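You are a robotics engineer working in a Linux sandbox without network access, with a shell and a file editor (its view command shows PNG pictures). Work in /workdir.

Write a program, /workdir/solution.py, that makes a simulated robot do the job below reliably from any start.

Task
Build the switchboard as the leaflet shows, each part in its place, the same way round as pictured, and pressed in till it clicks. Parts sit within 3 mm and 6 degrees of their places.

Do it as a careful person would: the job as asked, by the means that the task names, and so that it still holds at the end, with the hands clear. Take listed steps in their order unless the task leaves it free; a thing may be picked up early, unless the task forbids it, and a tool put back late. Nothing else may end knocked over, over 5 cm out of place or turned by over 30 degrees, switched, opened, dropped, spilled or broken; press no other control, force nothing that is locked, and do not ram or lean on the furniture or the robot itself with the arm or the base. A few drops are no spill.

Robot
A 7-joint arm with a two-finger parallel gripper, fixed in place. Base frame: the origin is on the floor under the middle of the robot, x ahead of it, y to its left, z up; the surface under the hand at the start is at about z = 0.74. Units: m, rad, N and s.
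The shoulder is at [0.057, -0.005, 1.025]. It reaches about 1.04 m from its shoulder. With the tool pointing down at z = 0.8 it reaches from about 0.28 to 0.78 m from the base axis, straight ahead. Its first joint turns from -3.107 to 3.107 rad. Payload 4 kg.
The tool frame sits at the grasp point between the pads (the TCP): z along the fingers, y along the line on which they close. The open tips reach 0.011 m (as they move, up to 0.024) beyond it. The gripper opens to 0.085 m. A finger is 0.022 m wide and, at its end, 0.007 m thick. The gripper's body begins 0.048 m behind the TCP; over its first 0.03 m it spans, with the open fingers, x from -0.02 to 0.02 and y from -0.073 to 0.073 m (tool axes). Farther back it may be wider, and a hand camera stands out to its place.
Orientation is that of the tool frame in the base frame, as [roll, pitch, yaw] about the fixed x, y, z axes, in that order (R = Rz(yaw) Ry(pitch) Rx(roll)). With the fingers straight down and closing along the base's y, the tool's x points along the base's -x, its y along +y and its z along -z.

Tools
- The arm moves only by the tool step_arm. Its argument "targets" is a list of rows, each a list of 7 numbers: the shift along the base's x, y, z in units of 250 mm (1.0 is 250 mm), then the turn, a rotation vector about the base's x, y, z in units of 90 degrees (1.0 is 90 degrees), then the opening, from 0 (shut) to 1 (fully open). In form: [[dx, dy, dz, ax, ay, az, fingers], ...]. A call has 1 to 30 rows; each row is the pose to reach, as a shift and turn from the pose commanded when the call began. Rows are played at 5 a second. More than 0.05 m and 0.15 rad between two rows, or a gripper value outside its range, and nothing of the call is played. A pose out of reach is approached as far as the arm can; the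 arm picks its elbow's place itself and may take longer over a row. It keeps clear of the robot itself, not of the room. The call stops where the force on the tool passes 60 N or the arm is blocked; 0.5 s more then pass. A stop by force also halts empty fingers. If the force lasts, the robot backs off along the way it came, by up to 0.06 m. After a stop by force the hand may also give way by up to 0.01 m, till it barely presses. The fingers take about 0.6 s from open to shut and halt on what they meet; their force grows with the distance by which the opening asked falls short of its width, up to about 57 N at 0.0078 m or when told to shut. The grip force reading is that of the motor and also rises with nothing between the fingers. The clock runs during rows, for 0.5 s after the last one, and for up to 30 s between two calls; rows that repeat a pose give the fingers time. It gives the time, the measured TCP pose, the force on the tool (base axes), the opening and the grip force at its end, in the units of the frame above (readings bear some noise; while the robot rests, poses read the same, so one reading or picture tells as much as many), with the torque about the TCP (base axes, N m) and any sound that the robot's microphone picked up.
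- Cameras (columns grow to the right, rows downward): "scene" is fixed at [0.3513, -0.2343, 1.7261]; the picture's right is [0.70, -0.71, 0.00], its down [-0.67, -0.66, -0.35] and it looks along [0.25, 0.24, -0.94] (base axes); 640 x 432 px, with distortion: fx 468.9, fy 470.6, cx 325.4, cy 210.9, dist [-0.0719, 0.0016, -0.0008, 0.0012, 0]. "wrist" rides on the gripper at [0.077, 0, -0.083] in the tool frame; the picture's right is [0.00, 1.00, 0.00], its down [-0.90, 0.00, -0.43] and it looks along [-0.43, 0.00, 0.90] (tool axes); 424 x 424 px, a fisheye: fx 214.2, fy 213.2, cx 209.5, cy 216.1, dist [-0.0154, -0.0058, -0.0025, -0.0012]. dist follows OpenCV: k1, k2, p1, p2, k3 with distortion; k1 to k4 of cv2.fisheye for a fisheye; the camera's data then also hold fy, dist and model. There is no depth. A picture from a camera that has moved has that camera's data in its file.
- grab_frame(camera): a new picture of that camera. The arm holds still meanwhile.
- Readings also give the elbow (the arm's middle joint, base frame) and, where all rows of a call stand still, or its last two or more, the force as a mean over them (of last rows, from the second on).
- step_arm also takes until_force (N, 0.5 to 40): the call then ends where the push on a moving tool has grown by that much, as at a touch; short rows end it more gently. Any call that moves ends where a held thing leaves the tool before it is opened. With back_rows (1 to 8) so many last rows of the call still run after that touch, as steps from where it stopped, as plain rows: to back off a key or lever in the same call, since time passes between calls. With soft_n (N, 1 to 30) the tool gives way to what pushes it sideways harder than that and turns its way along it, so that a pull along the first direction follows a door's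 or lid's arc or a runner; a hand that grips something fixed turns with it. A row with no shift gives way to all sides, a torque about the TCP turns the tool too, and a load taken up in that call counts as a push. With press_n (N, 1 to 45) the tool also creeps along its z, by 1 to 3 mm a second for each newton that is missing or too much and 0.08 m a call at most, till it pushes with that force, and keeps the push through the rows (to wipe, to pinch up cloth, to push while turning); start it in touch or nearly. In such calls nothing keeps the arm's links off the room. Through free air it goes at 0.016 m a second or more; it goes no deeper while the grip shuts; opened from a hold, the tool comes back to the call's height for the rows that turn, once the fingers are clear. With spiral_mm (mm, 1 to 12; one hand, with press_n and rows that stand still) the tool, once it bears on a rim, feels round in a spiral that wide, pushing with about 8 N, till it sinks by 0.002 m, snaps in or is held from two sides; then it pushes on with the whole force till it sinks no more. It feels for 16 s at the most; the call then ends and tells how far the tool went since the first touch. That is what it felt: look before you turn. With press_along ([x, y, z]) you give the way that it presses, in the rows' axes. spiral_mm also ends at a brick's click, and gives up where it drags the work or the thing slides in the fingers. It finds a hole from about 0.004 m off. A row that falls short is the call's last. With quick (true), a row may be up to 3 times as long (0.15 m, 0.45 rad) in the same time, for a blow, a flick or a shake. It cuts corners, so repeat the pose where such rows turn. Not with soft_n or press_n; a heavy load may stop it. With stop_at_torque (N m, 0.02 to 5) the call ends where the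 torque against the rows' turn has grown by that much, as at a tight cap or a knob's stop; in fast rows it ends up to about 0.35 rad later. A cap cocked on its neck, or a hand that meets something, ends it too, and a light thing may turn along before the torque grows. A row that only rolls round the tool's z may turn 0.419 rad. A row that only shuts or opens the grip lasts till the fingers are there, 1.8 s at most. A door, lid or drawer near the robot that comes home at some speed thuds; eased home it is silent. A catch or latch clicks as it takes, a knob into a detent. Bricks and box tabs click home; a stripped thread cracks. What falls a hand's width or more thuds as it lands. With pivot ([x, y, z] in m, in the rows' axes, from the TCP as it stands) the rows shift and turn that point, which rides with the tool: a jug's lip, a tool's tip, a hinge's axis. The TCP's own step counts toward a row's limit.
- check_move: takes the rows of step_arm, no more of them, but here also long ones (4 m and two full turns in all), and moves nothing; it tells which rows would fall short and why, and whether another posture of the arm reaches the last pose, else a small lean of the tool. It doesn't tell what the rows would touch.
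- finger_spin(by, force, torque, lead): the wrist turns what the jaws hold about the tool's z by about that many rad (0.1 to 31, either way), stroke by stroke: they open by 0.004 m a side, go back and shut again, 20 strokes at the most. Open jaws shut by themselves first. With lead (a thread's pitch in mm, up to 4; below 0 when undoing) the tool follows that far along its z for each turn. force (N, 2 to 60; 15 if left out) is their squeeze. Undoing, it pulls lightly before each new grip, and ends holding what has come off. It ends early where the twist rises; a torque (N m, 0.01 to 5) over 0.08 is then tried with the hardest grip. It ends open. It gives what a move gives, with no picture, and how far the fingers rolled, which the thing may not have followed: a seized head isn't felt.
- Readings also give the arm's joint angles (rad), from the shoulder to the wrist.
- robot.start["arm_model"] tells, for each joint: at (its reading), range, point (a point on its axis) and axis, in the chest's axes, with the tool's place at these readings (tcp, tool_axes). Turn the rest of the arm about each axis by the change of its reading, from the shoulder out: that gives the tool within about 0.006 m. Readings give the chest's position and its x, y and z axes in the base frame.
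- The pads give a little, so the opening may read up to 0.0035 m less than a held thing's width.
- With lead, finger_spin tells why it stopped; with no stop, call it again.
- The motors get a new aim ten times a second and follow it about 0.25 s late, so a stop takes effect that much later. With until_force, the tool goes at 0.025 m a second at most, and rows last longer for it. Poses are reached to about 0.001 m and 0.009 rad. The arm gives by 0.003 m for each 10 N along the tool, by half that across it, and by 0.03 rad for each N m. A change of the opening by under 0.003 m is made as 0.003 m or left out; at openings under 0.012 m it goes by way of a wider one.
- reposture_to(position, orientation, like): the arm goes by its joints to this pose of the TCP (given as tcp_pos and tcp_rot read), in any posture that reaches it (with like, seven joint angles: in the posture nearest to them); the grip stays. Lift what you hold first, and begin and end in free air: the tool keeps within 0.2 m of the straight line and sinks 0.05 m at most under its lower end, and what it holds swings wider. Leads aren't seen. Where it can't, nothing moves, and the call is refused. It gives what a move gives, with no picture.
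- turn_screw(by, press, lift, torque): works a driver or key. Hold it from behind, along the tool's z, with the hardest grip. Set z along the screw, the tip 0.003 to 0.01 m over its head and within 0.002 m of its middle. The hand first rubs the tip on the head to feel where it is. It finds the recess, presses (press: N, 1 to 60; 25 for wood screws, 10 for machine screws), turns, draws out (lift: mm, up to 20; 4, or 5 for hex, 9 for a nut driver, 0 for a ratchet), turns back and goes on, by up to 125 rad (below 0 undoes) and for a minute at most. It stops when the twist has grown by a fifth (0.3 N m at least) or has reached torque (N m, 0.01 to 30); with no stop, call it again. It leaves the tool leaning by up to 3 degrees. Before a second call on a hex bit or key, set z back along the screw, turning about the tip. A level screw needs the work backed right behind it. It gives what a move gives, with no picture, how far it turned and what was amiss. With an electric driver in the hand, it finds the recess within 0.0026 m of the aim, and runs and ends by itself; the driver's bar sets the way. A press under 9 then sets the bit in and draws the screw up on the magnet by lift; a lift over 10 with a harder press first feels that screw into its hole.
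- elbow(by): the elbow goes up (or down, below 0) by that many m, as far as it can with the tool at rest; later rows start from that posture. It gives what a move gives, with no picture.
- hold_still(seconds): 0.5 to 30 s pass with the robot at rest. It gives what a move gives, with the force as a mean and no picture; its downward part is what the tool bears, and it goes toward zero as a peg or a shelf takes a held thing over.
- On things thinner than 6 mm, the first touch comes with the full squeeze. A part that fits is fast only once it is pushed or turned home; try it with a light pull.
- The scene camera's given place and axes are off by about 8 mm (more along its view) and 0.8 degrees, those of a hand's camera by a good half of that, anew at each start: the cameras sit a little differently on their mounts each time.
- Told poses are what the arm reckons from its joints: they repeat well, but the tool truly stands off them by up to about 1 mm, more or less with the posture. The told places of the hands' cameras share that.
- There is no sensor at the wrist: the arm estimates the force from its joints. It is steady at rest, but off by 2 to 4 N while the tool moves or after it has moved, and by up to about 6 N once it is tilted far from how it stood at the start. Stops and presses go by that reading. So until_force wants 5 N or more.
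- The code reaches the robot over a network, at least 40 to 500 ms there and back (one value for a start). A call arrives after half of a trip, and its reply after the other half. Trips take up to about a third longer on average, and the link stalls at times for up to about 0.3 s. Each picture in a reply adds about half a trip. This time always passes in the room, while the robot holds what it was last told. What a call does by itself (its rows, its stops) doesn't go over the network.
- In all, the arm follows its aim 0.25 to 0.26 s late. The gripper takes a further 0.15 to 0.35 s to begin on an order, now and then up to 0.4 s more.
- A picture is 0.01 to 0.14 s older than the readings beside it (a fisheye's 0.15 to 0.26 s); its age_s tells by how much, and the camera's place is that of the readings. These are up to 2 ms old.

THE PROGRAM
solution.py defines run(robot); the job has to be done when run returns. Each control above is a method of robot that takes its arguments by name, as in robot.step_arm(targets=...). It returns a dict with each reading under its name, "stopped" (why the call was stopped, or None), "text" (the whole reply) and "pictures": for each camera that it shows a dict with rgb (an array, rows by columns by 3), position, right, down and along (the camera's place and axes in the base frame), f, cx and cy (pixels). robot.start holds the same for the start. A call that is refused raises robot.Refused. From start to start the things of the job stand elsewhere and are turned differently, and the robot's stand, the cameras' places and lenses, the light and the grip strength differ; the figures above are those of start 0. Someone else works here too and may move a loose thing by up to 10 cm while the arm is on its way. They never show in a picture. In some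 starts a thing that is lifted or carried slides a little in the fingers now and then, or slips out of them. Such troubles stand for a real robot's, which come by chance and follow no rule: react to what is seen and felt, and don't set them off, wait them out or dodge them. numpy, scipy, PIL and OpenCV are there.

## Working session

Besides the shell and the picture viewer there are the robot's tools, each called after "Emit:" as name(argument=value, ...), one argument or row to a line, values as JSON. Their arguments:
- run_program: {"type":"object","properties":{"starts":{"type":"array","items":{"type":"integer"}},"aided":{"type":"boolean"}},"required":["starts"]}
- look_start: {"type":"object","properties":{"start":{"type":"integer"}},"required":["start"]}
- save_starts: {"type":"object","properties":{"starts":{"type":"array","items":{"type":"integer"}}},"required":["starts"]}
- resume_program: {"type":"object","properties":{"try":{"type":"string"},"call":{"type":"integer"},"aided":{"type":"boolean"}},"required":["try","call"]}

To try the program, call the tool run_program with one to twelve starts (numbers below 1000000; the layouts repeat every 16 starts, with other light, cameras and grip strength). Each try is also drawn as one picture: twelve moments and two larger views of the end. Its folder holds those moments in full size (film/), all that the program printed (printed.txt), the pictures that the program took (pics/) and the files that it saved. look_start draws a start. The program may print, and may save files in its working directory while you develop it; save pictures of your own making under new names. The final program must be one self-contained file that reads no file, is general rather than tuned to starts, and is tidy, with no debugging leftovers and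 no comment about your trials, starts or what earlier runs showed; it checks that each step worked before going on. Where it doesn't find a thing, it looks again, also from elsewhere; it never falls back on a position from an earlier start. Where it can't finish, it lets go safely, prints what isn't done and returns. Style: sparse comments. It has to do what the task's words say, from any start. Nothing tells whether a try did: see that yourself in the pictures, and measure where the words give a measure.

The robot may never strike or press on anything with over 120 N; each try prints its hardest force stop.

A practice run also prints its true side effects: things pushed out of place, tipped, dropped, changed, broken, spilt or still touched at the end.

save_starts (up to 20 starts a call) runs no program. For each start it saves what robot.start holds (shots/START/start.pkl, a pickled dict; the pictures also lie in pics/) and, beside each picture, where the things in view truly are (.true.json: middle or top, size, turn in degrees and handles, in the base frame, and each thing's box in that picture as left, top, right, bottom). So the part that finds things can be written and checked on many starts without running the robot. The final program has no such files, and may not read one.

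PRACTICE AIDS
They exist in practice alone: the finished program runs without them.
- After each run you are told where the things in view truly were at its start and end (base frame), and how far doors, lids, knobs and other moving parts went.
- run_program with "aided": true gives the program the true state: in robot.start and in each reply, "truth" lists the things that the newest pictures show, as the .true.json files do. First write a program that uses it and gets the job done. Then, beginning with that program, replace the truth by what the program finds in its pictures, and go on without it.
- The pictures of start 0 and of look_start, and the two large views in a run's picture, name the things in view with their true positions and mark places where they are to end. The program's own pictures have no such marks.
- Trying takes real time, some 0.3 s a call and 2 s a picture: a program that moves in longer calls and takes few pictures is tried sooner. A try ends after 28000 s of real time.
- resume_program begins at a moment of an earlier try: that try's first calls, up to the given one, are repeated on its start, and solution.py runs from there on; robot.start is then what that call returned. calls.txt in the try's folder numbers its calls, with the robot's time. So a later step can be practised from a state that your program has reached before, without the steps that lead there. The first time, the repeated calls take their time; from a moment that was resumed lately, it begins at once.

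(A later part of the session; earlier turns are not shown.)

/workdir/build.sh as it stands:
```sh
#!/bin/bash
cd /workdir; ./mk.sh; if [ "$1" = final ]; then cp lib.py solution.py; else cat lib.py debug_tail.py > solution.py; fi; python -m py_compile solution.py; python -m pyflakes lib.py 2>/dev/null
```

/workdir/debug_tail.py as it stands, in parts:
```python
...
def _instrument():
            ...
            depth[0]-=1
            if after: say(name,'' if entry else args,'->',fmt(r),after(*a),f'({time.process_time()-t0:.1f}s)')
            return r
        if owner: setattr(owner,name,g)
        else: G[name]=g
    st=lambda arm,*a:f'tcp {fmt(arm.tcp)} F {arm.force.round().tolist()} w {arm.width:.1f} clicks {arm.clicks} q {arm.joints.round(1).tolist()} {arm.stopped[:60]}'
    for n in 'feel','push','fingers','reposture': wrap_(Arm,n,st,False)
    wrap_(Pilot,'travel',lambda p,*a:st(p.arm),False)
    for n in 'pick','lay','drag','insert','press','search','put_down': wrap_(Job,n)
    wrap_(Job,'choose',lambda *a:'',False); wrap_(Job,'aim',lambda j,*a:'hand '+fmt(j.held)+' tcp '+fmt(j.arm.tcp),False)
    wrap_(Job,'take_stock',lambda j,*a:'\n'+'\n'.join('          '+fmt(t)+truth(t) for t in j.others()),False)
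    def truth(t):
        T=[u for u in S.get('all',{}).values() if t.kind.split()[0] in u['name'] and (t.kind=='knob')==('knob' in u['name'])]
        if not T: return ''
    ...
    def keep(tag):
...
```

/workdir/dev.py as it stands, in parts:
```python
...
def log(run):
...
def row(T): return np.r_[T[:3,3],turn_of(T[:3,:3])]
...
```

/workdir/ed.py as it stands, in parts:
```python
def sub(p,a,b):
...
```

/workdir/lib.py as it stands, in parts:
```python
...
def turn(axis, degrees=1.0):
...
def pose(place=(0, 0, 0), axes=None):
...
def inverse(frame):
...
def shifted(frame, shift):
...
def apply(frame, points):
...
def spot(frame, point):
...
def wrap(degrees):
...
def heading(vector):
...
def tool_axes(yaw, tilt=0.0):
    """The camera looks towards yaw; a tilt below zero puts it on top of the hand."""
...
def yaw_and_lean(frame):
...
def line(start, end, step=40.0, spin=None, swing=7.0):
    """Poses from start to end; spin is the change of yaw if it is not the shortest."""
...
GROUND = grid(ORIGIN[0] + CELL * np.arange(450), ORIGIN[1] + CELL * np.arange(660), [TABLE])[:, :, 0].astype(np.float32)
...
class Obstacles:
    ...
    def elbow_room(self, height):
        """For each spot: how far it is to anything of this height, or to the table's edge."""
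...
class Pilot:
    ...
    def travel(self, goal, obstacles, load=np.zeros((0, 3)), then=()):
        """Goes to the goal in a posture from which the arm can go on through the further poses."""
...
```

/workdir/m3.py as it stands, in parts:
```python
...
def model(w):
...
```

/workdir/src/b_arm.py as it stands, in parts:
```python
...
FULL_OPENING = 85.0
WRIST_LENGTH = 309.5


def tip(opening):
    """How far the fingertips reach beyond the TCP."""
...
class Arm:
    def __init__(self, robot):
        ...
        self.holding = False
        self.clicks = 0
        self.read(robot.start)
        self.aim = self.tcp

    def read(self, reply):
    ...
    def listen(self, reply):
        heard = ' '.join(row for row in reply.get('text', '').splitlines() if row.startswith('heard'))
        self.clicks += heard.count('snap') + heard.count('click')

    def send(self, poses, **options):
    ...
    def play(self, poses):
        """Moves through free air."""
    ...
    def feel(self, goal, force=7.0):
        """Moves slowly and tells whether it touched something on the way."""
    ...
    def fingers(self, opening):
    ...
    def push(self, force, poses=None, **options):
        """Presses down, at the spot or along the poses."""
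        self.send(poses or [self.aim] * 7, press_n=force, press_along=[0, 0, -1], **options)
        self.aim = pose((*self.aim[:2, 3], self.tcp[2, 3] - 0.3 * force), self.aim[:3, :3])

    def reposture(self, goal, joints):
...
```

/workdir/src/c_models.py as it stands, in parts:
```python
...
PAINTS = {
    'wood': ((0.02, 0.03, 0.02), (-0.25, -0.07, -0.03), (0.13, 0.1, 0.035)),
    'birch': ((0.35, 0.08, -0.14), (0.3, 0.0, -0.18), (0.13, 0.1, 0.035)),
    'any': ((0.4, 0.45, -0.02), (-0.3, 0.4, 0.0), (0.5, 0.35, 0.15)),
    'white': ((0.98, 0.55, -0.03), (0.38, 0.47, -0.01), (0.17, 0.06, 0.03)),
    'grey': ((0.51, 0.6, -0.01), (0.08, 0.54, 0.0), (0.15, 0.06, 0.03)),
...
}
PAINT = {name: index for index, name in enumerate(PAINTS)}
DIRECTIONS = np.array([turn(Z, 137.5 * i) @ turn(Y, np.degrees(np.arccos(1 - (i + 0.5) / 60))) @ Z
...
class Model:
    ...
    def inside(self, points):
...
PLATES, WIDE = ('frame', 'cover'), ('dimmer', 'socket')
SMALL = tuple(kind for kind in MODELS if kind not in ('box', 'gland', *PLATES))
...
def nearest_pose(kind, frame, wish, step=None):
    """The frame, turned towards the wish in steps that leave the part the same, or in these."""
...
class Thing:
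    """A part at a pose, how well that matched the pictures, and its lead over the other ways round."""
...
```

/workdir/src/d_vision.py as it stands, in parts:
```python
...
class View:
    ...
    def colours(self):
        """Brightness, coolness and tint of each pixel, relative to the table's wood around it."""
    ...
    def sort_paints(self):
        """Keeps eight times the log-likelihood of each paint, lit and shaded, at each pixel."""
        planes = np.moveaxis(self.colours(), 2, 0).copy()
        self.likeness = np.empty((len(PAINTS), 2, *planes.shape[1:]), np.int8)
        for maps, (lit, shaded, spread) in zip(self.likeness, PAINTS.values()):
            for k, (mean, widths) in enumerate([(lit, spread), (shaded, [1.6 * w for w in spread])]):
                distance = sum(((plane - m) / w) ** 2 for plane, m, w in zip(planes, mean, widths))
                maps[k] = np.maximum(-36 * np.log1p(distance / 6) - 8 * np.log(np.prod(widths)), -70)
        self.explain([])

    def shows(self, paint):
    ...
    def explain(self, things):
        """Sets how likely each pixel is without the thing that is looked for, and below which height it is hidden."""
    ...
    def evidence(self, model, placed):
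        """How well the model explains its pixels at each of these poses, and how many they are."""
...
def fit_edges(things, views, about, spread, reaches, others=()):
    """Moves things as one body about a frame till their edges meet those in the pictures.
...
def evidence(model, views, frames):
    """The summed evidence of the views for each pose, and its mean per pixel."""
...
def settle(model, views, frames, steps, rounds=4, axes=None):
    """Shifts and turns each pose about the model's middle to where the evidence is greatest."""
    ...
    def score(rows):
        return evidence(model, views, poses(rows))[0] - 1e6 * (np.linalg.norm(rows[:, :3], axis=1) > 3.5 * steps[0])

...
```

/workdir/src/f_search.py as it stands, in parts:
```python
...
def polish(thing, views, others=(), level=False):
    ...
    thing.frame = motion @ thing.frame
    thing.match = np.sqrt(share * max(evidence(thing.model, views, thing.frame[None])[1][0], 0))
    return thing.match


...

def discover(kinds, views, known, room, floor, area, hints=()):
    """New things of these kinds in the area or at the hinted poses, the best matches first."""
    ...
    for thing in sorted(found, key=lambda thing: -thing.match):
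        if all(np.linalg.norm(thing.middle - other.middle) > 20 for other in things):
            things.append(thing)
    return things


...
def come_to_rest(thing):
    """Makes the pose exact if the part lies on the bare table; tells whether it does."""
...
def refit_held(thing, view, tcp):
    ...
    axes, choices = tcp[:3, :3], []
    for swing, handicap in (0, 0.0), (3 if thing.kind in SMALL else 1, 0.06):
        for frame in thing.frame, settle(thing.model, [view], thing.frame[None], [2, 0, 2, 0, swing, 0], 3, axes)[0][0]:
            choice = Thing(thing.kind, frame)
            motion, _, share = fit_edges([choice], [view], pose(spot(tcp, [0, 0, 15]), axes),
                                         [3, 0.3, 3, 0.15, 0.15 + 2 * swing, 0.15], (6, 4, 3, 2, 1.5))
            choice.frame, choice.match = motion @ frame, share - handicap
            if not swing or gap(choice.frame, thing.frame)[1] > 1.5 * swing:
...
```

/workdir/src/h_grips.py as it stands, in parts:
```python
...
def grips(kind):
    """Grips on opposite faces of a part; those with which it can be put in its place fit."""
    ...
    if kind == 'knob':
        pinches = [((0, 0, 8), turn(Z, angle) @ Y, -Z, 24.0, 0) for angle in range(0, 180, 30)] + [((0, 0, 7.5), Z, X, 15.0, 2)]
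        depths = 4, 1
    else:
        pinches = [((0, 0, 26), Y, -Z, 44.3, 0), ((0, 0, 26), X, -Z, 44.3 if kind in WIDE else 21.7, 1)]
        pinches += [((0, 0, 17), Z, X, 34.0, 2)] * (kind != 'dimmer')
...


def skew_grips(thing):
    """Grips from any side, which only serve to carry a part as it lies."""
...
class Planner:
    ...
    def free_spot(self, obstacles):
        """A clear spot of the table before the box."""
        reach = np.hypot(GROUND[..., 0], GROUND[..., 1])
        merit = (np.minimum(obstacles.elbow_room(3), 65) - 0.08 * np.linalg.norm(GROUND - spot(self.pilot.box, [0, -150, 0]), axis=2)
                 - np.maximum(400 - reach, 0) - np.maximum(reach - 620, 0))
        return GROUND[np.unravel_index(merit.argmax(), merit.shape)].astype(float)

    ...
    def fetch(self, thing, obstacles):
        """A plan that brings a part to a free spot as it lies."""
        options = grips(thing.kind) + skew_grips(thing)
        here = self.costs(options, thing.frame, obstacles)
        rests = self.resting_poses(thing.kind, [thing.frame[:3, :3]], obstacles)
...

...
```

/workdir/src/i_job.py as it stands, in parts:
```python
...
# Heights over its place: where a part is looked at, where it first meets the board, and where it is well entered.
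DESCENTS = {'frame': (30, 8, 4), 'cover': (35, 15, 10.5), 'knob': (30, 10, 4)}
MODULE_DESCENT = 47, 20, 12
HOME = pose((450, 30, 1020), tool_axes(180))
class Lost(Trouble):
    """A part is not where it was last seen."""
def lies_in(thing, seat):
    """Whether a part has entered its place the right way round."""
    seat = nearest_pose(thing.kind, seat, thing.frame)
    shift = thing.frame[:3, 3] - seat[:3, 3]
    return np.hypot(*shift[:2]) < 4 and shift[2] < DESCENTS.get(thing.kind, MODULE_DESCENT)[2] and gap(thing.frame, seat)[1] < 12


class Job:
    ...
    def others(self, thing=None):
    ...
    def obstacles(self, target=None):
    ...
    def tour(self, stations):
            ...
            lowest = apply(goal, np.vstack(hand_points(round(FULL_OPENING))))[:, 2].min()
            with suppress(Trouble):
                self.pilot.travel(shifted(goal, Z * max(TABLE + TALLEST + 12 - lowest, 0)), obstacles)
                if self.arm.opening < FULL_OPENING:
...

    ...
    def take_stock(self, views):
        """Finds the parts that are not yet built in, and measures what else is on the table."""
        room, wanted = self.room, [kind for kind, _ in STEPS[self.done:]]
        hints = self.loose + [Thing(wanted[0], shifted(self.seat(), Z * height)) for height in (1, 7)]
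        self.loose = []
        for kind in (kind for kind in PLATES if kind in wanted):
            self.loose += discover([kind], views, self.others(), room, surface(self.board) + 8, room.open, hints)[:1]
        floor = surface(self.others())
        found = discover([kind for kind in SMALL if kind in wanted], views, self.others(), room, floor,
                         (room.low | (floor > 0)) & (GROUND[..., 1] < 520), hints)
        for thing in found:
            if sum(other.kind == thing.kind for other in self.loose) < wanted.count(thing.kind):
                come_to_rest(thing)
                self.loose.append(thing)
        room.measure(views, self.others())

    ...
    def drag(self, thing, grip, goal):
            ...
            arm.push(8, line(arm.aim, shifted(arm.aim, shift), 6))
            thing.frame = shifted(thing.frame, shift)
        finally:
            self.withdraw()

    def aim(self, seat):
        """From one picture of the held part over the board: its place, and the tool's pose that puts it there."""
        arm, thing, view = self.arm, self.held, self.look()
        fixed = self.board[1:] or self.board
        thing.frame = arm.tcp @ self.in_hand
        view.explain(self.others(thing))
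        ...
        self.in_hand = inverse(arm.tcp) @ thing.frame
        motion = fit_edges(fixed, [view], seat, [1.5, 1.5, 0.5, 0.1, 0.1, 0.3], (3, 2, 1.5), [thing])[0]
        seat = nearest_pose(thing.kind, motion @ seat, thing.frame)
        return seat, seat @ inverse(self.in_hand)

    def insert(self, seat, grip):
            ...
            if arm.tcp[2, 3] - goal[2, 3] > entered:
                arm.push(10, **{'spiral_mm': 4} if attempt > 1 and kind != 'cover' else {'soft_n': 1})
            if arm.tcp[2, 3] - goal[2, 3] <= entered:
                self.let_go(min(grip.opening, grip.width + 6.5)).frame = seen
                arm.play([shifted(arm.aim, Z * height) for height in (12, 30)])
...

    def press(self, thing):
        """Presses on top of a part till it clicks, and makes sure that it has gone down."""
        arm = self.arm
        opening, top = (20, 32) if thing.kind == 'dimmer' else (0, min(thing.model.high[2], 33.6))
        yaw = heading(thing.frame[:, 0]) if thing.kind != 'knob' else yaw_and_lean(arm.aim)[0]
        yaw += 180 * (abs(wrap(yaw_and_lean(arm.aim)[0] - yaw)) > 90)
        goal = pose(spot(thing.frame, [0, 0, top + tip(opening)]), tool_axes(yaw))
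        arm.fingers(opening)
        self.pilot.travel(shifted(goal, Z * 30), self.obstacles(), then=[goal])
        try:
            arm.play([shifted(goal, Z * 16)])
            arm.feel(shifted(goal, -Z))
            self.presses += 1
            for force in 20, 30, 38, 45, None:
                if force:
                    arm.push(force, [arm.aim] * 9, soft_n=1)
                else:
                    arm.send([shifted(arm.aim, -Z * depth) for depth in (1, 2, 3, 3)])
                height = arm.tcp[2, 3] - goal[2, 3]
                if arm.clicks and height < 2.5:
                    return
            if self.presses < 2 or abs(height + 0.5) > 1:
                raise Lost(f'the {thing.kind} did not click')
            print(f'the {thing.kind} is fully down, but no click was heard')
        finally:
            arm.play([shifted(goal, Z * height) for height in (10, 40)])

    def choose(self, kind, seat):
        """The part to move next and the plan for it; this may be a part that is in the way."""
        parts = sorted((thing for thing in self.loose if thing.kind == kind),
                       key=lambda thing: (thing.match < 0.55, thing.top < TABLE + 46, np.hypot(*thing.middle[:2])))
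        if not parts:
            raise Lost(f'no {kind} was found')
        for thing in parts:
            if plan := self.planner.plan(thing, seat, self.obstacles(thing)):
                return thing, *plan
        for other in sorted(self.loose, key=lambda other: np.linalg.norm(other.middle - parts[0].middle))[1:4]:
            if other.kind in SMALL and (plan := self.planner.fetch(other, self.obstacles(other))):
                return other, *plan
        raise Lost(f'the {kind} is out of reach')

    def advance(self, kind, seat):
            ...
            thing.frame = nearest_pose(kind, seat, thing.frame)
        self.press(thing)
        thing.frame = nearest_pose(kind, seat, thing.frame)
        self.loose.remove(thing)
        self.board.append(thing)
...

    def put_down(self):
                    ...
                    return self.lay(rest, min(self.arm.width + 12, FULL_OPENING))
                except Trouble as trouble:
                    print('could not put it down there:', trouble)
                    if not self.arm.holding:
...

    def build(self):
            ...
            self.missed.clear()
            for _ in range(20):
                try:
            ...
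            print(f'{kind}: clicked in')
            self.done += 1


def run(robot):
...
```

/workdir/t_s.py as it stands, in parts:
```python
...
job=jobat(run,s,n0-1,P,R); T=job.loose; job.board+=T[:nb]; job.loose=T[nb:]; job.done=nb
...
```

View /workdir/runs/023_start19/film.png

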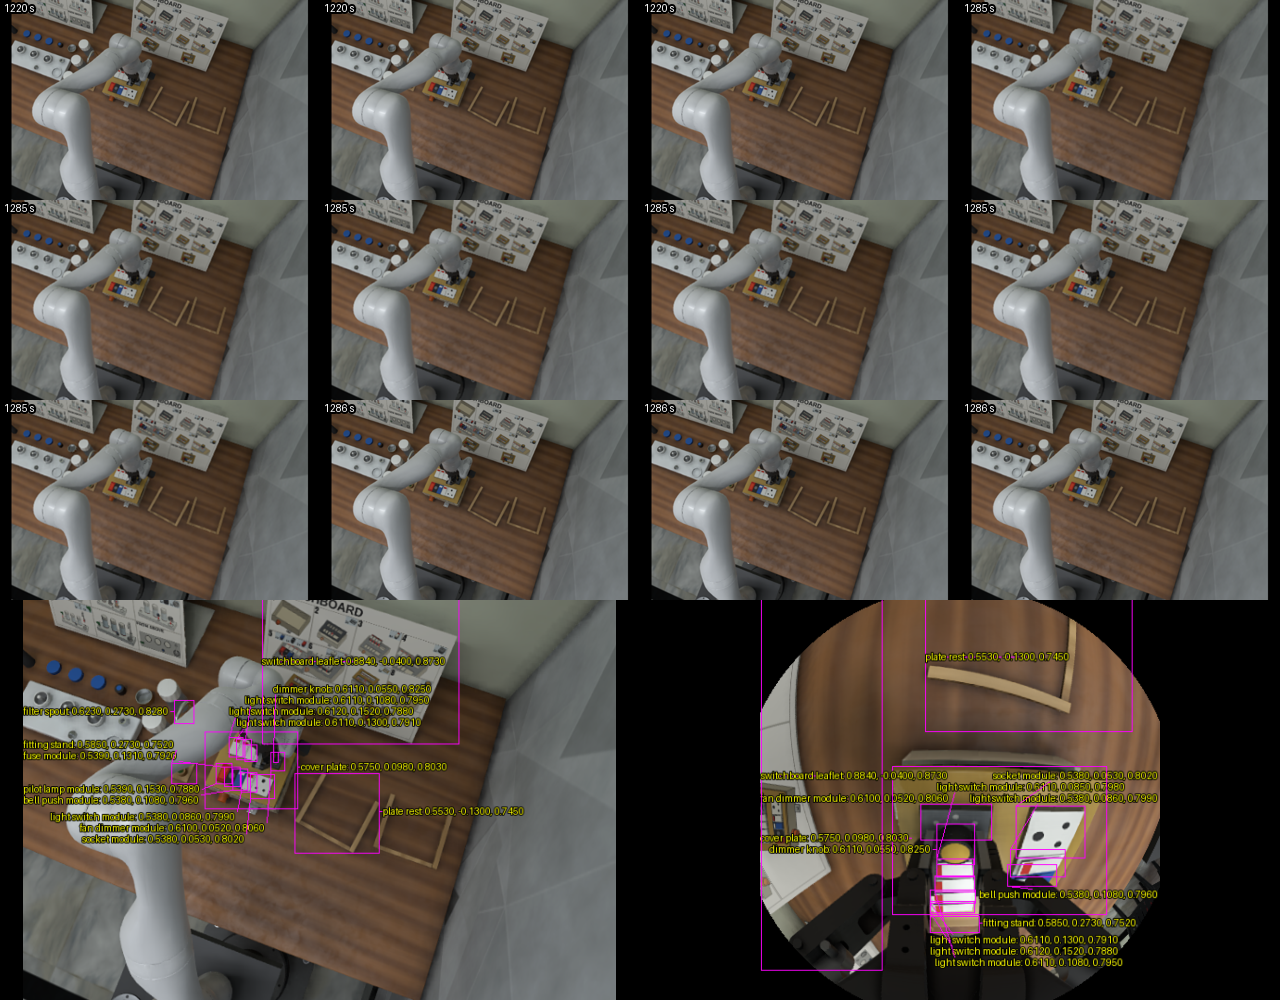

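```bash
cd /workdir; python - <<'E'
import cv2,numpy as np
a=cv2.imread('runs/023_start19/pics/702_wrist.png')[120:290,90:330]
b=cv2.imread('runs/023_start19/film/11_1286s.png'); c=cv2.imread('runs/023_start19/film/00_1220s.png'); print(b.shape)
h,w=b.shape[:2]; f=lambda b:cv2.resize(b[int(h*.33):int(h*.58),int(w*.3):int(w*.53)],(480,350),interpolation=cv2.INTER_CUBIC)
im=np.vstack([cv2.resize(a,(960,680),interpolation=cv2.INTER_CUBIC),np.hstack([f(c),f(b)])])
cv2.imwrite('v/a.png',np.uint8(np.clip((im/255.)**0.7*280,0,255)))
E
grep -n -B2 "heard: .*pop\|snap, snap" runs/01[789]*/trace.txt | cut -c1-170
```

```text
(400, 640, 3)
runs/018_start19/trace.txt-554-1205.0  feel  [611.2,56.1,836.4 y91 l0,0] -> False tcp [611.2,56.3,837.9 y91 l0,-0] F [1.0, -1.0, 4.0] w 0.0 clicks 0 q [0.1, 0.8, -0.0, 1.
runs/018_start19/trace.txt-555-1207.5  push  20  -> None tcp [611.1,56.1,837.5 y91 l-1,-0] F [1.0, -0.0, 20.0] w 0.0 clicks 0 q [0.1, 0.8, -0.0, 1.4, 0.0, 0.9, -1.7]  (0.
runs/018_start19/trace.txt:556:1209.9   ## heard: snap, pop
--
runs/019_start19/trace.txt-547-1220.0  feel  [610.6,55.9,836.2 y90 l0,0] -> False tcp [611.1,56.0,837.8 y90 l0,0] F [0.0, -0.0, 4.0] w 0.0 clicks 0 q [0.3, 0.8, 0.3, 1.4,
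runs/019_start19/trace.txt-548-1222.5  push  20  -> None tcp [611.1,55.8,837.5 y90 l-1,-0] F [-1.0, -1.0, 20.0] w 0.0 clicks 0 q [0.3, 0.8, 0.3, 1.4, -0.3, 1.0, -1.5]  (0
runs/019_start19/trace.txt:549:1224.9   ## heard: snap, pop
--
runs/019_start27/trace.txt-257- 575.5   ## heard: snap
runs/019_start27/trace.txt-258- 575.5  push  30  -> None tcp [609.5,156.7,820.3 y90 l0,-0] F [-2.0, 1.0, 28.0] w 20.0 clicks 1 q [0.5, 0.8, 0.4, 1.3, -0.3, 1.0, -1.6]  (0
runs/019_start27/trace.txt:259: 576.5  ## heard: pop, pop
--
runs/019_start27/trace.txt-301- 669.1  feel  [538.1,211.6,824.1 y90 l0,0] -> True tcp [539.4,211.3,835.7 y90 l0,0] F [0.0, -1.0, -2.0] w 0.0 clicks 0 q [0.6, 0.7, 0.2, 1.
runs/019_start27/trace.txt-302- 671.5  push  20  -> None tcp [538.7,213.0,826.5 y90 l-1,1] F [-2.0, -2.0, 19.0] w 0.0 clicks 0 q [0.6, 0.7, 0.3, 1.5, -0.2, 0.9, -1.8]  (0
runs/019_start27/trace.txt:303: 673.8   ## heard: snap, snap
--
runs/019_start36/trace.txt-291- 625.1   ## heard: snap
runs/019_start36/trace.txt-292- 625.1  push  30  -> None tcp [610.1,55.3,821.1 y90 l-0,0] F [-0.0, -0.0, 30.0] w 20.5 clicks 1 q [-0.1, 0.8, -0.4, 1.4, 0.3, 1.0, -1.9]  (
runs/019_start36/trace.txt:293: 626.3  ## heard: pop, pop
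--
runs/019_start36/trace.txt-311- 653.4  feel  [538.2,110.9,823.3 y90 l0,0] -> True tcp [539.0,110.9,830.1 y90 l0,0] F [1.0, 0.0, 0.0] w 0.0 clicks 0 q [0.0, 0.7, -0.4, 1.6
runs/019_start36/trace.txt-312- 655.7  push  20  -> None tcp [539.0,110.8,828.1 y90 l-1,-0] F [-0.0, -1.0, 20.0] w 0.0 clicks 0 q [0.0, 0.7, -0.3, 1.7, 0.3, 0.8, -2.1]  (
runs/019_start36/trace.txt:313: 658.0   ## heard: snap, snap
```

View /workdir/v/a.png

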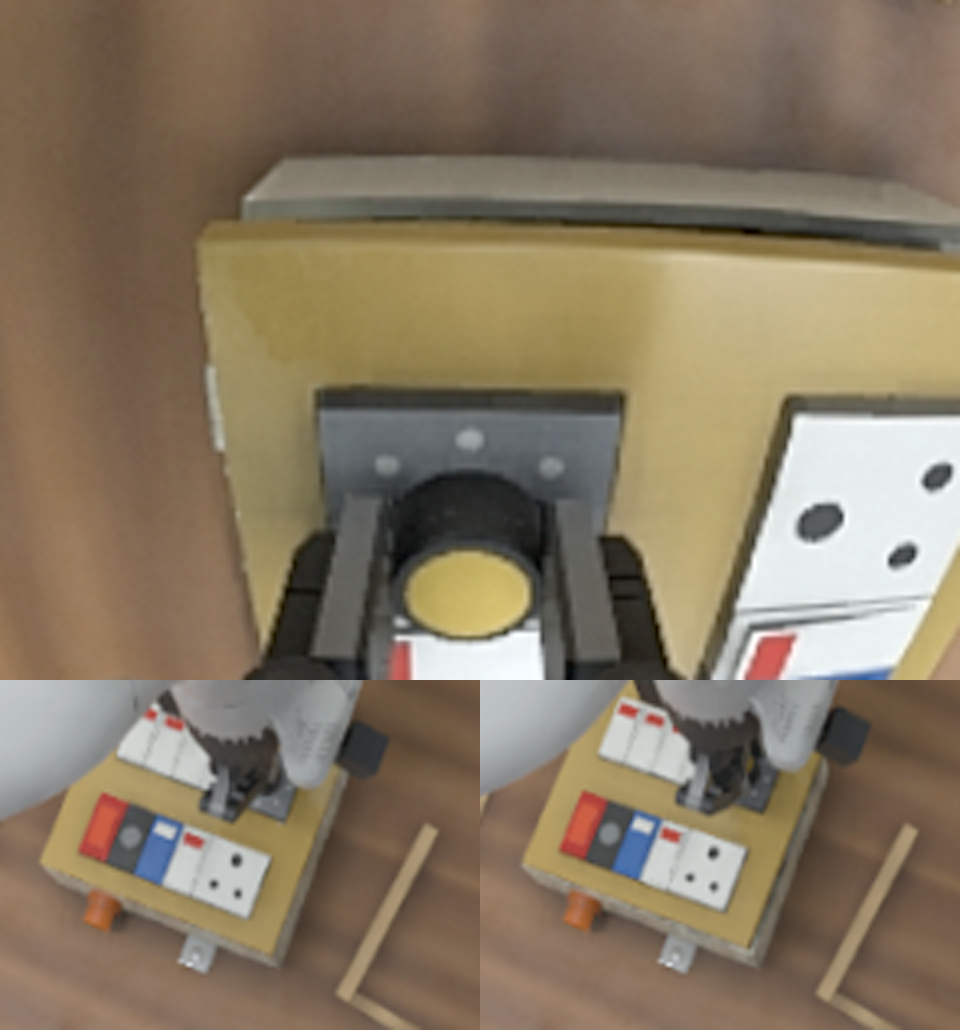

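```bash
cd /workdir; cp -r src src_019; cat > e1.py <<'E'
from ed import sub
# arm
sub('b_arm.py',"        self.clicks = 0\n","        self.clicks = self.catches = 0\n")
sub('b_arm.py',"""        heard = ' '.join(row for row in reply.get('text', '').splitlines() if row.startswith('heard'))
        self.clicks += heard.count('snap') + heard.count('click')
""","""        \"\"\"Counts the clicks, and the catches that have taken and not let go again.\"\"\"
        heard = ' '.join(row for row in reply.get('text', '').splitlines() if row.startswith('heard'))
        clicks = heard.count('snap') + heard.count('click')
        self.clicks += clicks
        self.catches += clicks - heard.count('pop')
""")
sub('b_arm.py',"""self.tcp[2, 3] - 0.3 * force), self.aim[:3, :3])
""","""self.tcp[2, 3] - GIVE * force), self.aim[:3, :3])

    def ease(self):
        \"\"\"Stops pressing.\"\"\"
        self.send(line(self.aim, pose((*self.aim[:2, 3], self.tcp[2, 3]), self.aim[:3, :3]), 8))
""")
sub('b_arm.py',"WRIST_LENGTH = 309.5\n","WRIST_LENGTH = 309.5\nGIVE = 0.55  # mm for each newton of a press\n")
# glare
sub('c_models.py',"PAINT = {name:","GLARES = {'red': (0.7, 0.25, 0.3), 'orange': (0.8, 0.22, 0.28), 'blue': (0.72, 0.9, 0.03)}\nPAINT = {name:")
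sub('d_vision.py',"""        planes = np.moveaxis(self.colours(), 2, 0).copy()
        self.likeness = np.empty((len(PAINTS), 2, *planes.shape[1:]), np.int8)
        for maps, (lit, shaded, spread) in zip(self.likeness, PAINTS.values()):
            for k, (mean, widths) in enumerate([(lit, spread), (shaded, [1.6 * w for w in spread])]):
                distance = sum(((plane - m) / w) ** 2 for plane, m, w in zip(planes, mean, widths))
                maps[k] = np.maximum(-36 * np.log1p(distance / 6) - 8 * np.log(np.prod(widths)), -70)
        self.explain([])
""","""        def likeness(mean, widths):
            distance = sum(((plane - m) / w) ** 2 for plane, m, w in zip(planes, mean, widths))
            return np.maximum(-36 * np.log1p(distance / 6) - 8 * np.log(np.prod(widths)), -70).astype(np.int8)

        planes = np.moveaxis(self.colours(), 2, 0).copy()
        self.likeness = np.array([[likeness(lit, spread), likeness(shaded, [1.6 * width for width in spread])]
                                  for lit, shaded, spread in PAINTS.values()])
        for paint, mean in GLARES.items():
            lit = self.likeness[PAINT[paint], 0]
            np.maximum(lit, likeness(mean, (0.25, 0.15, 0.1)), out=lit)
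        self.explain([])
""")
sub('d_vision.py',"> 3.5 * steps[0])","> 3.5 * max(steps[:3]) + 2)")
sub('f_search.py',"np.sqrt(share * max(evidence(thing.model, views, thing.frame[None])[1][0], 0))","np.sqrt(share * max(evidence(thing.model, views, thing.frame[None])[1][0], 0.4 * share ** 2))")
# held
sub('f_search.py',"""    for swing, handicap in (0, 0.0), (3 if thing.kind in SMALL else 1, 0.06):
        for frame in thing.frame, settle(thing.model, [view], thing.frame[None], [2, 0, 2, 0, swing, 0], 3, axes)[0][0]:
            choice = Thing(thing.kind, frame)
            motion, _, share = fit_edges([choice], [view], pose(spot(tcp, [0, 0, 15]), axes),
                                         [3, 0.3, 3, 0.15, 0.15 + 2 * swing, 0.15], (6, 4, 3, 2, 1.5))
""","""    # One picture hardly tells distance, so a part counts as slid straight down unless another pose is clearly better.
    for slack, swing, handicap in (0, 0, 0.0), (2, 0, 0.22), (2, 3 if thing.kind in SMALL else 1, 0.1):
        for frame in thing.frame, settle(thing.model, [view], thing.frame[None], [slack, 0, 2, 0, swing, 0], 3, axes)[0][0]:
            choice = Thing(thing.kind, frame)
            motion, _, share = fit_edges([choice], [view], pose(spot(tcp, [0, 0, 15]), axes),
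                                         [0.3 + slack, 0.3, 3, 0.15, 0.15 + 2 * swing, 0.15], (6, 4, 3, 2, 1.5))
""")
# discover
sub('f_search.py',"""def discover(kinds""","""def overlaps(thing, other):
    core = apply(inverse(other.frame) @ thing.frame, 0.8 * thing.model.points + 0.2 * thing.model.middle)
    return other.model.inside(core).any(1).mean() > 0.08


def discover(kinds""")
sub('f_search.py',"""        if all(np.linalg.norm(thing.middle - other.middle) > 20 for other in things):
""","""        rivals = things + [other for other in known if other.kind in SMALL and thing.kind in SMALL]
        if not any(overlaps(thing, other) or overlaps(other, thing) for other in rivals):
""")
sub('i_job.py',"""        found = discover([kind for kind in SMALL if kind in wanted], views, self.others(), room, floor,
                         (room.low | (floor > 0)) & (GROUND[..., 1] < 520), hints)
        for thing in found:
            if sum(other.kind == thing.kind for other in self.loose) < wanted.count(thing.kind):
                come_to_rest(thing)
                self.loose.append(thing)
        room.measure""","""        area = (room.low | (floor > 0)) & (GROUND[..., 1] < 520)
        for _ in range(2):
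            kinds = list(filter(lacking, SMALL))
            for thing in discover(kinds, views, self.others(), room, floor, area, hints) if kinds else ():
                if lacking(thing.kind):
                    come_to_rest(thing)
                    self.loose.append(thing)
        room.measure""")
sub('i_job.py',"""on the table.\"\"\"
        room, wanted""","""on the table.\"\"\"
        def lacking(kind):
            return sum(thing.kind == kind for thing in self.loose) < wanted.count(kind)

        room, wanted""")
sub('i_job.py',"for kind in (kind for kind in PLATES if kind in wanted):","for kind in filter(lacking, PLATES):")
# grips
sub('h_grips.py',"""        pinches = [((0, 0, 8), turn(Z, angle) @ Y, -Z, 24.0, 0) for angle in range(0, 180, 30)] + [((0, 0, 7.5), Z, X, 15.0, 2)]
        depths = 4, 1
""","""        pinches = [((0, 0, 8), turn(Z, angle) @ Y, -Z, 24.0, 0) for angle in range(0, 180, 30)]
        pinches += [((0, 0, 11), Y, -Z, 24.0, 1), ((0, 0, 4), Y, -Z, 24.0, 1), ((0, 0, 7.5), Z, X, 15.0, 2)]
        depths = 4, 1.5
""")
sub('h_grips.py',"""        merit = (np.minimum(obstacles.elbow_room(3), 65) - 0.08 * np.linalg.norm(GROUND - spot(self.pilot.box, [0, -150, 0]), axis=2)
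                 - np.maximum(400 - reach, 0) - np.maximum(reach - 620, 0))
""","""        merit = (np.minimum(obstacles.elbow_room(3), 65) + 0.5 * np.minimum(obstacles.elbow_room(60), 150)
                 - 0.08 * np.linalg.norm(GROUND - spot(self.pilot.box, [0, -150, 0]), axis=2)
                 - np.maximum(400 - reach, 0) - np.maximum(reach - 620, 0))
""")
sub('h_grips.py',"""        options = grips(thing.kind) + skew_grips(thing)
""","""        if np.linalg.norm((self.free_spot(obstacles) - thing.middle)[:2]) < 20:
            return None
        options = grips(thing.kind) + skew_grips(thing)
""")
# job
sub('i_job.py',"'knob': (30, 10, 4)}","'knob': (30, 10, 5.5)}")
sub('i_job.py',"""            thing.frame = shifted(thing.frame, shift)
        finally:""","""            self.planner.failed.append(thing.frame @ grip.tool)
            thing.frame = shifted(thing.frame, shift)
        finally:""")
sub('i_job.py',"""        fixed = self.board[1:] or self.board
""","")
sub('i_job.py',"""        motion = fit_edges(fixed, [view], seat, [1.5, 1.5, 0.5, 0.1, 0.1, 0.3], (3, 2, 1.5), [thing])[0]
        seat = nearest_pose(thing.kind, motion @ seat, thing.frame)
""","""        seat = nearest_pose(thing.kind, seat, thing.frame)
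""")
sub('i_job.py',"From one picture of the held part over the board: its place, and the tool's pose that puts it there.","From a picture of the held part: its pose in its place, and the tool's pose that puts it there.")
sub('i_job.py',"""                arm.push(10, **{'spiral_mm': 4} if attempt > 1 and kind != 'cover' else {'soft_n': 1})
            if arm.tcp[2, 3] - goal[2, 3] <= entered:
""","""                arm.push(18, **{'spiral_mm': 4} if attempt > 1 and kind != 'cover' else {'soft_n': 1})
            height = arm.tcp[2, 3] - goal[2, 3]
            arm.ease()
            if height <= entered or arm.clicks:
""")
a=open('src/i_job.py').read()
i,j=a.index("    def press(self, thing):"),a.index("    def choose(self")
a=a[:i]+'''    def press(self, thing):
        """Presses on a part, ever harder till it clicks; returns how far it then stands over its pose."""
        arm = self.arm
        point = (0, 13.5, 32) if thing.kind == 'dimmer' else (0, 0, min(thing.model.high[2], 33.6))
        yaw = heading(thing.frame[:, 0]) if thing.kind != 'knob' else yaw_and_lean(arm.aim)[0]
        yaw += 180 * (abs(wrap(yaw_and_lean(arm.aim)[0] - yaw)) > 90)
        goal = pose(spot(thing.frame, point) + tip(0) * Z, tool_axes(yaw))
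        arm.fingers(0)
        self.pilot.travel(shifted(goal, Z * 30), self.obstacles(), then=[goal])
        try:
            arm.play([shifted(goal, Z * 16)])
            arm.feel(shifted(goal, -Z))
            for force in 17, 21, 25, 29, 33, 37, 41, 45, None:
                if force:
                    arm.push(force, [arm.aim] * 8, soft_n=1)
                else:
                    arm.send([shifted(arm.aim, -Z * depth) for depth in (2, 4, 6, 6)])
                height = arm.tcp[2, 3] - goal[2, 3]
                if arm.clicks and height < 2.5:
                    break
            return height
        finally:
            arm.ease()
            arm.play([shifted(goal, Z * height) for height in (10, 40)])

    def fasten(self):
        """Presses the board home again if a catch was heard to let go."""
        plate = [thing for thing in self.board if thing.kind in PLATES][-1]
        for thing in plate, *self.board[:0:-1], plate:
            if self.arm.catches < self.done:
                print(f'a catch let go: pressing the {thing.kind} again')
                self.arm.clicks = 0
                with suppress(Trouble):
                    self.press(thing)
        if self.arm.catches < self.done:
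            print('a catch may still be open')
        self.arm.catches = self.done

'''+a[j:]
open('src/i_job.py','w').write(a)
sub('i_job.py',"""        self.press(thing)
        thing.frame = nearest_pose(kind, seat, thing.frame)
""","""        self.presses += 1
        height = self.press(thing)
        if not self.arm.clicks or height > 2.5:
            if self.presses < 2 or abs(height + 0.5) > 1:
                raise Lost(f'the {kind} did not click')
            print(f'the {kind} is fully down, but no click was heard')
            self.arm.catches += 1
""")
sub('i_job.py',"for _ in range(20):","for _ in range(30):")
sub('i_job.py',"""                except Trouble as trouble:
                    print('trying again:', trouble)""","""                except (Trouble, ValueError) as trouble:
                    print('trying again:', trouble)""")
sub('i_job.py',"""            self.done += 1
""","""            self.done += 1
            self.fasten()
""")
sub('i_job.py',"""    with suppress(Trouble):
        job.pilot.travel(HOME, job.obstacles())""","""    if job.board:
        with suppress(Trouble):
            job.pilot.travel(HOME, job.obstacles())""")
sub('debug_tail.py',"'press','search'","'press','fasten','search'")
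sub('debug_tail.py',"MAXS=6","MAXS=9")
E
python e1.py && ./build.sh && cat t_refit.py t_s.py tf.sh t_find.py
```

```text
(no output)
```

```bash
cd /workdir; cat t_refit.py t_s.py tf.sh t_find.py
```

```text
from dev import *
import sys
for run in sys.argv[1:]:
    P,R=log(run); out=[]
    for r in R:
        if r['tag']!='refit': continue
        e=P[r['n']]; v=lview(e); t=Thing(r['kind'],r['before'],0.1); O=[Thing(*o) for o in r['others']]; v.explain(O); t0=time.time()
        ok=refit(t,v,[o for o in O if np.linalg.norm(o.middle-t.middle)<150])
        U=[u for u in e['truth'] or [] if KIND.get(u['name'])==t.kind]
        if not U: out.append(f'[{r["n"]} none {t.match:.2f}]'); continue
        u=min(U,key=lambda u:np.linalg.norm(np.array(u['centre'])*1e3-t.middle)); d=np.linalg.norm(np.array(u['centre'])*1e3-t.middle); tilt=np.degrees(np.arccos(min(t.frame[2,2],1)))
        out.append(f'{t.match*100:.0f}' if ok and d<3 and abs(tilt-u['tilt'])<3 else f'[{r["n"]} {t.kind} m{t.match:.2f} d{d:.1f} tilt {tilt:.0f}/{u["tilt"]} {time.time()-t0:.1f}s]')
    print(run,' '.join(out))
from dev import *
import sys
run,s,n0,n1,nb=sys.argv[1],*map(int,sys.argv[2:6]); P,R=log(run)
job=jobat(run,s,n0-1,P,R); T=job.loose; job.board+=T[:nb]; job.loose=T[nb:]; job.done=nb
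V=[lview(P[i]) for i in range(n0,n1)]; t0=time.time(); job.take_stock(V); print(time.time()-t0)
for t in job.loose: print(t.kind,t.middle.round(),t.frame[2,:3].round(2),round(t.match,2))
rm=job.room; print(rm.front,rm.back,rm.right,rm.left)
im=cv2.applyColorMap(np.uint8(np.clip(job.obstacles().heights*2.5,0,255)),cv2.COLORMAP_VIRIDIS); im[~rm.low]//=2
cv2.imwrite('v/b.png',im[::-1,::-1])
if len(sys.argv)>6:
    c=np.array([*map(float,sys.argv[6:9])]); T=[]
    for v in V:
        u=v.pixels(spot(v.back,c)).round().astype(int)
        if v.seen[v.cells(spot(v.back,c))]:
            im=cv2.copyMakeBorder(v.rgb[...,::-1].astype(np.uint8),40,40,40,40,0)[u[1]:u[1]+80,u[0]:u[0]+80]; T.append(cv2.resize(im,(220,220),interpolation=cv2.INTER_CUBIC))
    while len(T)%3: T.append(T[0]*0)
    A=np.vstack([np.hstack(T[i:i+3]) for i in range(0,len(T),3)]); cv2.imwrite('v/a.png',np.vstack([A,cv2.imread('v/b.png')]))
pickle.dump((job.room,job.board,job.loose),open('/tmp/j.pkl','wb'))
export OMP_NUM_THREADS=1 OPENBLAS_NUM_THREADS=1; python t_find.py 16 42 17 19 27 34 37 > o1.txt & python t_find.py 23 25 29 36 38 40 44 47 > o2.txt; wait; cat o1.txt o2.txt
from dev import *
import sys
cal=pickle.load(open('cal.pkl','rb'))
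for s in ([int(a) for a in sys.argv[1:]] or data.logs()):
    L,m,V=views(s,['far','near','calib','hub'],cal[s][0]); TR=truths(L)
    t0=time.time(); r=Room(V); flat=np.zeros_like(r.heights)
    area=r.low&(GROUND[...,1]<500)&(GROUND[...,0]>230)
    B=discover(['box'],V,[],r,flat,r.open); t1=time.time()
    known=[Thing('box',cal[s][1])]; out=[]
    for k in PLATES:
        F=discover([k],V,known,r,flat+8,r.open); out+=F; known+=F[:1]
    t2=time.time()
    out+=discover(SMALL,V,known,r,flat,area&(surface(known)==0))
    msg=[]; hit=set()
    for t in out:
        d=[np.linalg.norm(np.array(u['centre'])*1e3-t.middle) for u in TR]; i=int(np.argmin(d)); u=TR[i]
        tilt=np.degrees(np.arccos(t.frame[2,2]))
        ok=d[i]<4 and KIND[u['name']]==t.kind and abs(tilt-u['tilt'])<4
        if ok and u['tilt']<45 and t.kind!='knob':
            ok=abs((heading(t.frame[:,0])-u['yaw']+45)%(360/SYMMETRY.get(t.kind,1))-45)<4
        if ok: hit.add(i); msg.append(f'{t.match*100:.0f}')
        else: msg.append(f'[{t.kind} {t.middle[:2].astype(int)} {t.match*100:.0f} tilt {tilt:.0f} yaw {heading(t.frame[:,0]):.0f}'+(f' ~{u["name"]} {d[i]:.0f} {u["tilt"]} {u["yaw"]}]' if d[i]<30 else ']'))
    print(s,f't {t1-t0:.0f} {t2-t1:.0f} {time.time()-t2:.0f} box',[(round(float(b.match),2),round(float(np.linalg.norm(b.middle-known[0].middle)))) for b in B],' '.join(msg),'MISS',[(u['name'],u['centre']) for i,u in enumerate(TR) if i not in hit],flush=True)
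```

```bash
cd /workdir; export OMP_NUM_THREADS=1 OPENBLAS_NUM_THREADS=1; python t_refit.py 019_start25 019_start23 019_start36 > o3.txt & bash tf.sh; wait; cat o3.txt
```

```text
16 t 2 2 18 box [(0.88, 0)] 91 81 87 85 85 80 80 80 77 77 72 71 57 MISS []
42 t 3 2 13 box [(0.91, 1)] 91 82 90 87 86 82 82 [dimmer [709 175] 81 tilt 1 yaw -140 ~fan dimmer module 1 0 130.0] 81 80 77 73 72 MISS [('fan dimmer module', [0.711, 0.175, 0.761])]
17 t 1 1 12 box [(0.87, 0)] 82 82 82 82 80 78 77 76 75 74 72 71 66 [socket [582 444] 47 tilt 0 yaw -89] MISS []
19 t 1 1 11 box [(0.93, 0)] 94 93 90 88 88 86 86 84 82 82 82 76 69 [socket [582 445] 49 tilt 1 yaw -88] MISS []
27 t 1 1 11 box [(0.93, 0)] 93 80 92 90 88 86 86 85 83 83 81 81 74 MISS []
34 t 1 1 10 box [(0.79, 4)] 87 78 81 81 80 80 77 74 74 73 73 63 58 MISS []
37 t 1 1 10 box [(0.83, 0)] 85 80 78 74 73 73 72 69 67 67 65 63 51 MISS []
23 t 2 2 19 box [(0.88, 0)] 91 73 85 83 83 82 77 77 75 75 74 68 53 [socket [582 444] 46 tilt 0 yaw -89] MISS []
25 t 3 1 12 box [(0.91, 0)] 92 85 88 87 86 85 83 83 81 81 78 72 67 MISS []
29 t 2 1 12 box [(0.93, 0)] 91 91 87 84 84 82 81 81 80 80 76 74 73 [socket [583 444] 49 tilt 1 yaw -90] [dimmer [505 503] 43 tilt 0 yaw -180] MISS []
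36 t 1 1 10 box [(0.9, 0)] 87 87 84 82 82 82 78 77 77 75 75 74 58 MISS []
38 t 1 1 11 box [(0.9, 0)] 90 88 [dimmer [ 709 -244] 86 tilt 1 yaw 177 ~fan dimmer module 1 0 87.0] 84 82 81 80 79 78 78 77 76 70 [socket [582 444] 46 tilt 1 yaw -89] MISS [('fan dimmer module', [0.71, -0.245, 0.761])]
40 t 1 1 10 box [(0.92, 0)] 92 90 88 87 86 86 86 84 82 82 79 73 68 MISS []
44 t 1 1 10 box [(0.92, 1)] 88 87 90 89 85 85 84 83 82 82 80 78 73 [socket [583 444] 48 tilt 0 yaw -90] MISS []
47 t 1 1 9 box [(0.9, 0)] 92 92 88 88 87 87 87 86 85 85 83 82 72 MISS []
019_start25 90 89 [19 switch m0.01 d55.2 tilt 86/85 0.1s] 70 78 76 72 78 58 78 79 75 69 78 63 75 73 73 70 74 [69 switch m0.73 d3.4 tilt 86/85 0.1s] 75 69 76 78 93 83 80 74 77 79 78 74 81 62 95 75 71 69 72 76 91 80 77 77 72 87 74 95 70 76 80 76 [156 switch m0.73 d3.7 tilt 86/85 0.0s] 77 62 64 61 76 73 [184 knob m0.62 d1.6 tilt 39/33 0.1s] [185 knob m0.00 d93.8 tilt 39/33 0.1s]
019_start23 87 83 71 73 71 [22 switch m0.64 d4.4 tilt 86/85 0.2s] 88 89 79 87 73 55 74 66 71 [48 switch m0.73 d5.0 tilt 86/85 0.0s] 70 60 76 50 69 68 73 59 84 70 72 [64 switch m0.65 d3.2 tilt 86/85 0.1s] 73 59 82 90 79 93 67 71 68 71 53 64 70 85 94 81 74 82 97 91 72 77 70 78 89 80 71 88 81 79 69 72 66 75 64 68 93 66 63 77 71 75 71 73 72 76 73 72 75 71 75 72 68 69 74 76 71 70 75 76 74 70 73 72 74 72 71 73 74 67 71 73 75 75 78 73 68
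019_start36 91 91 82 77 87 70 75 76 78 68 77 80 74 76 76 66 73 72 76 72 80 56 75 64 74 67 81 64 85 84 82 74 94 74 77 67 74 76 89 95 93 86 81 66 [70 lamp m0.76 d3.0 tilt 86/85 0.0s] 94 75 71 91 86 52 83 87 79 72 78 91 80 72 83 78
```

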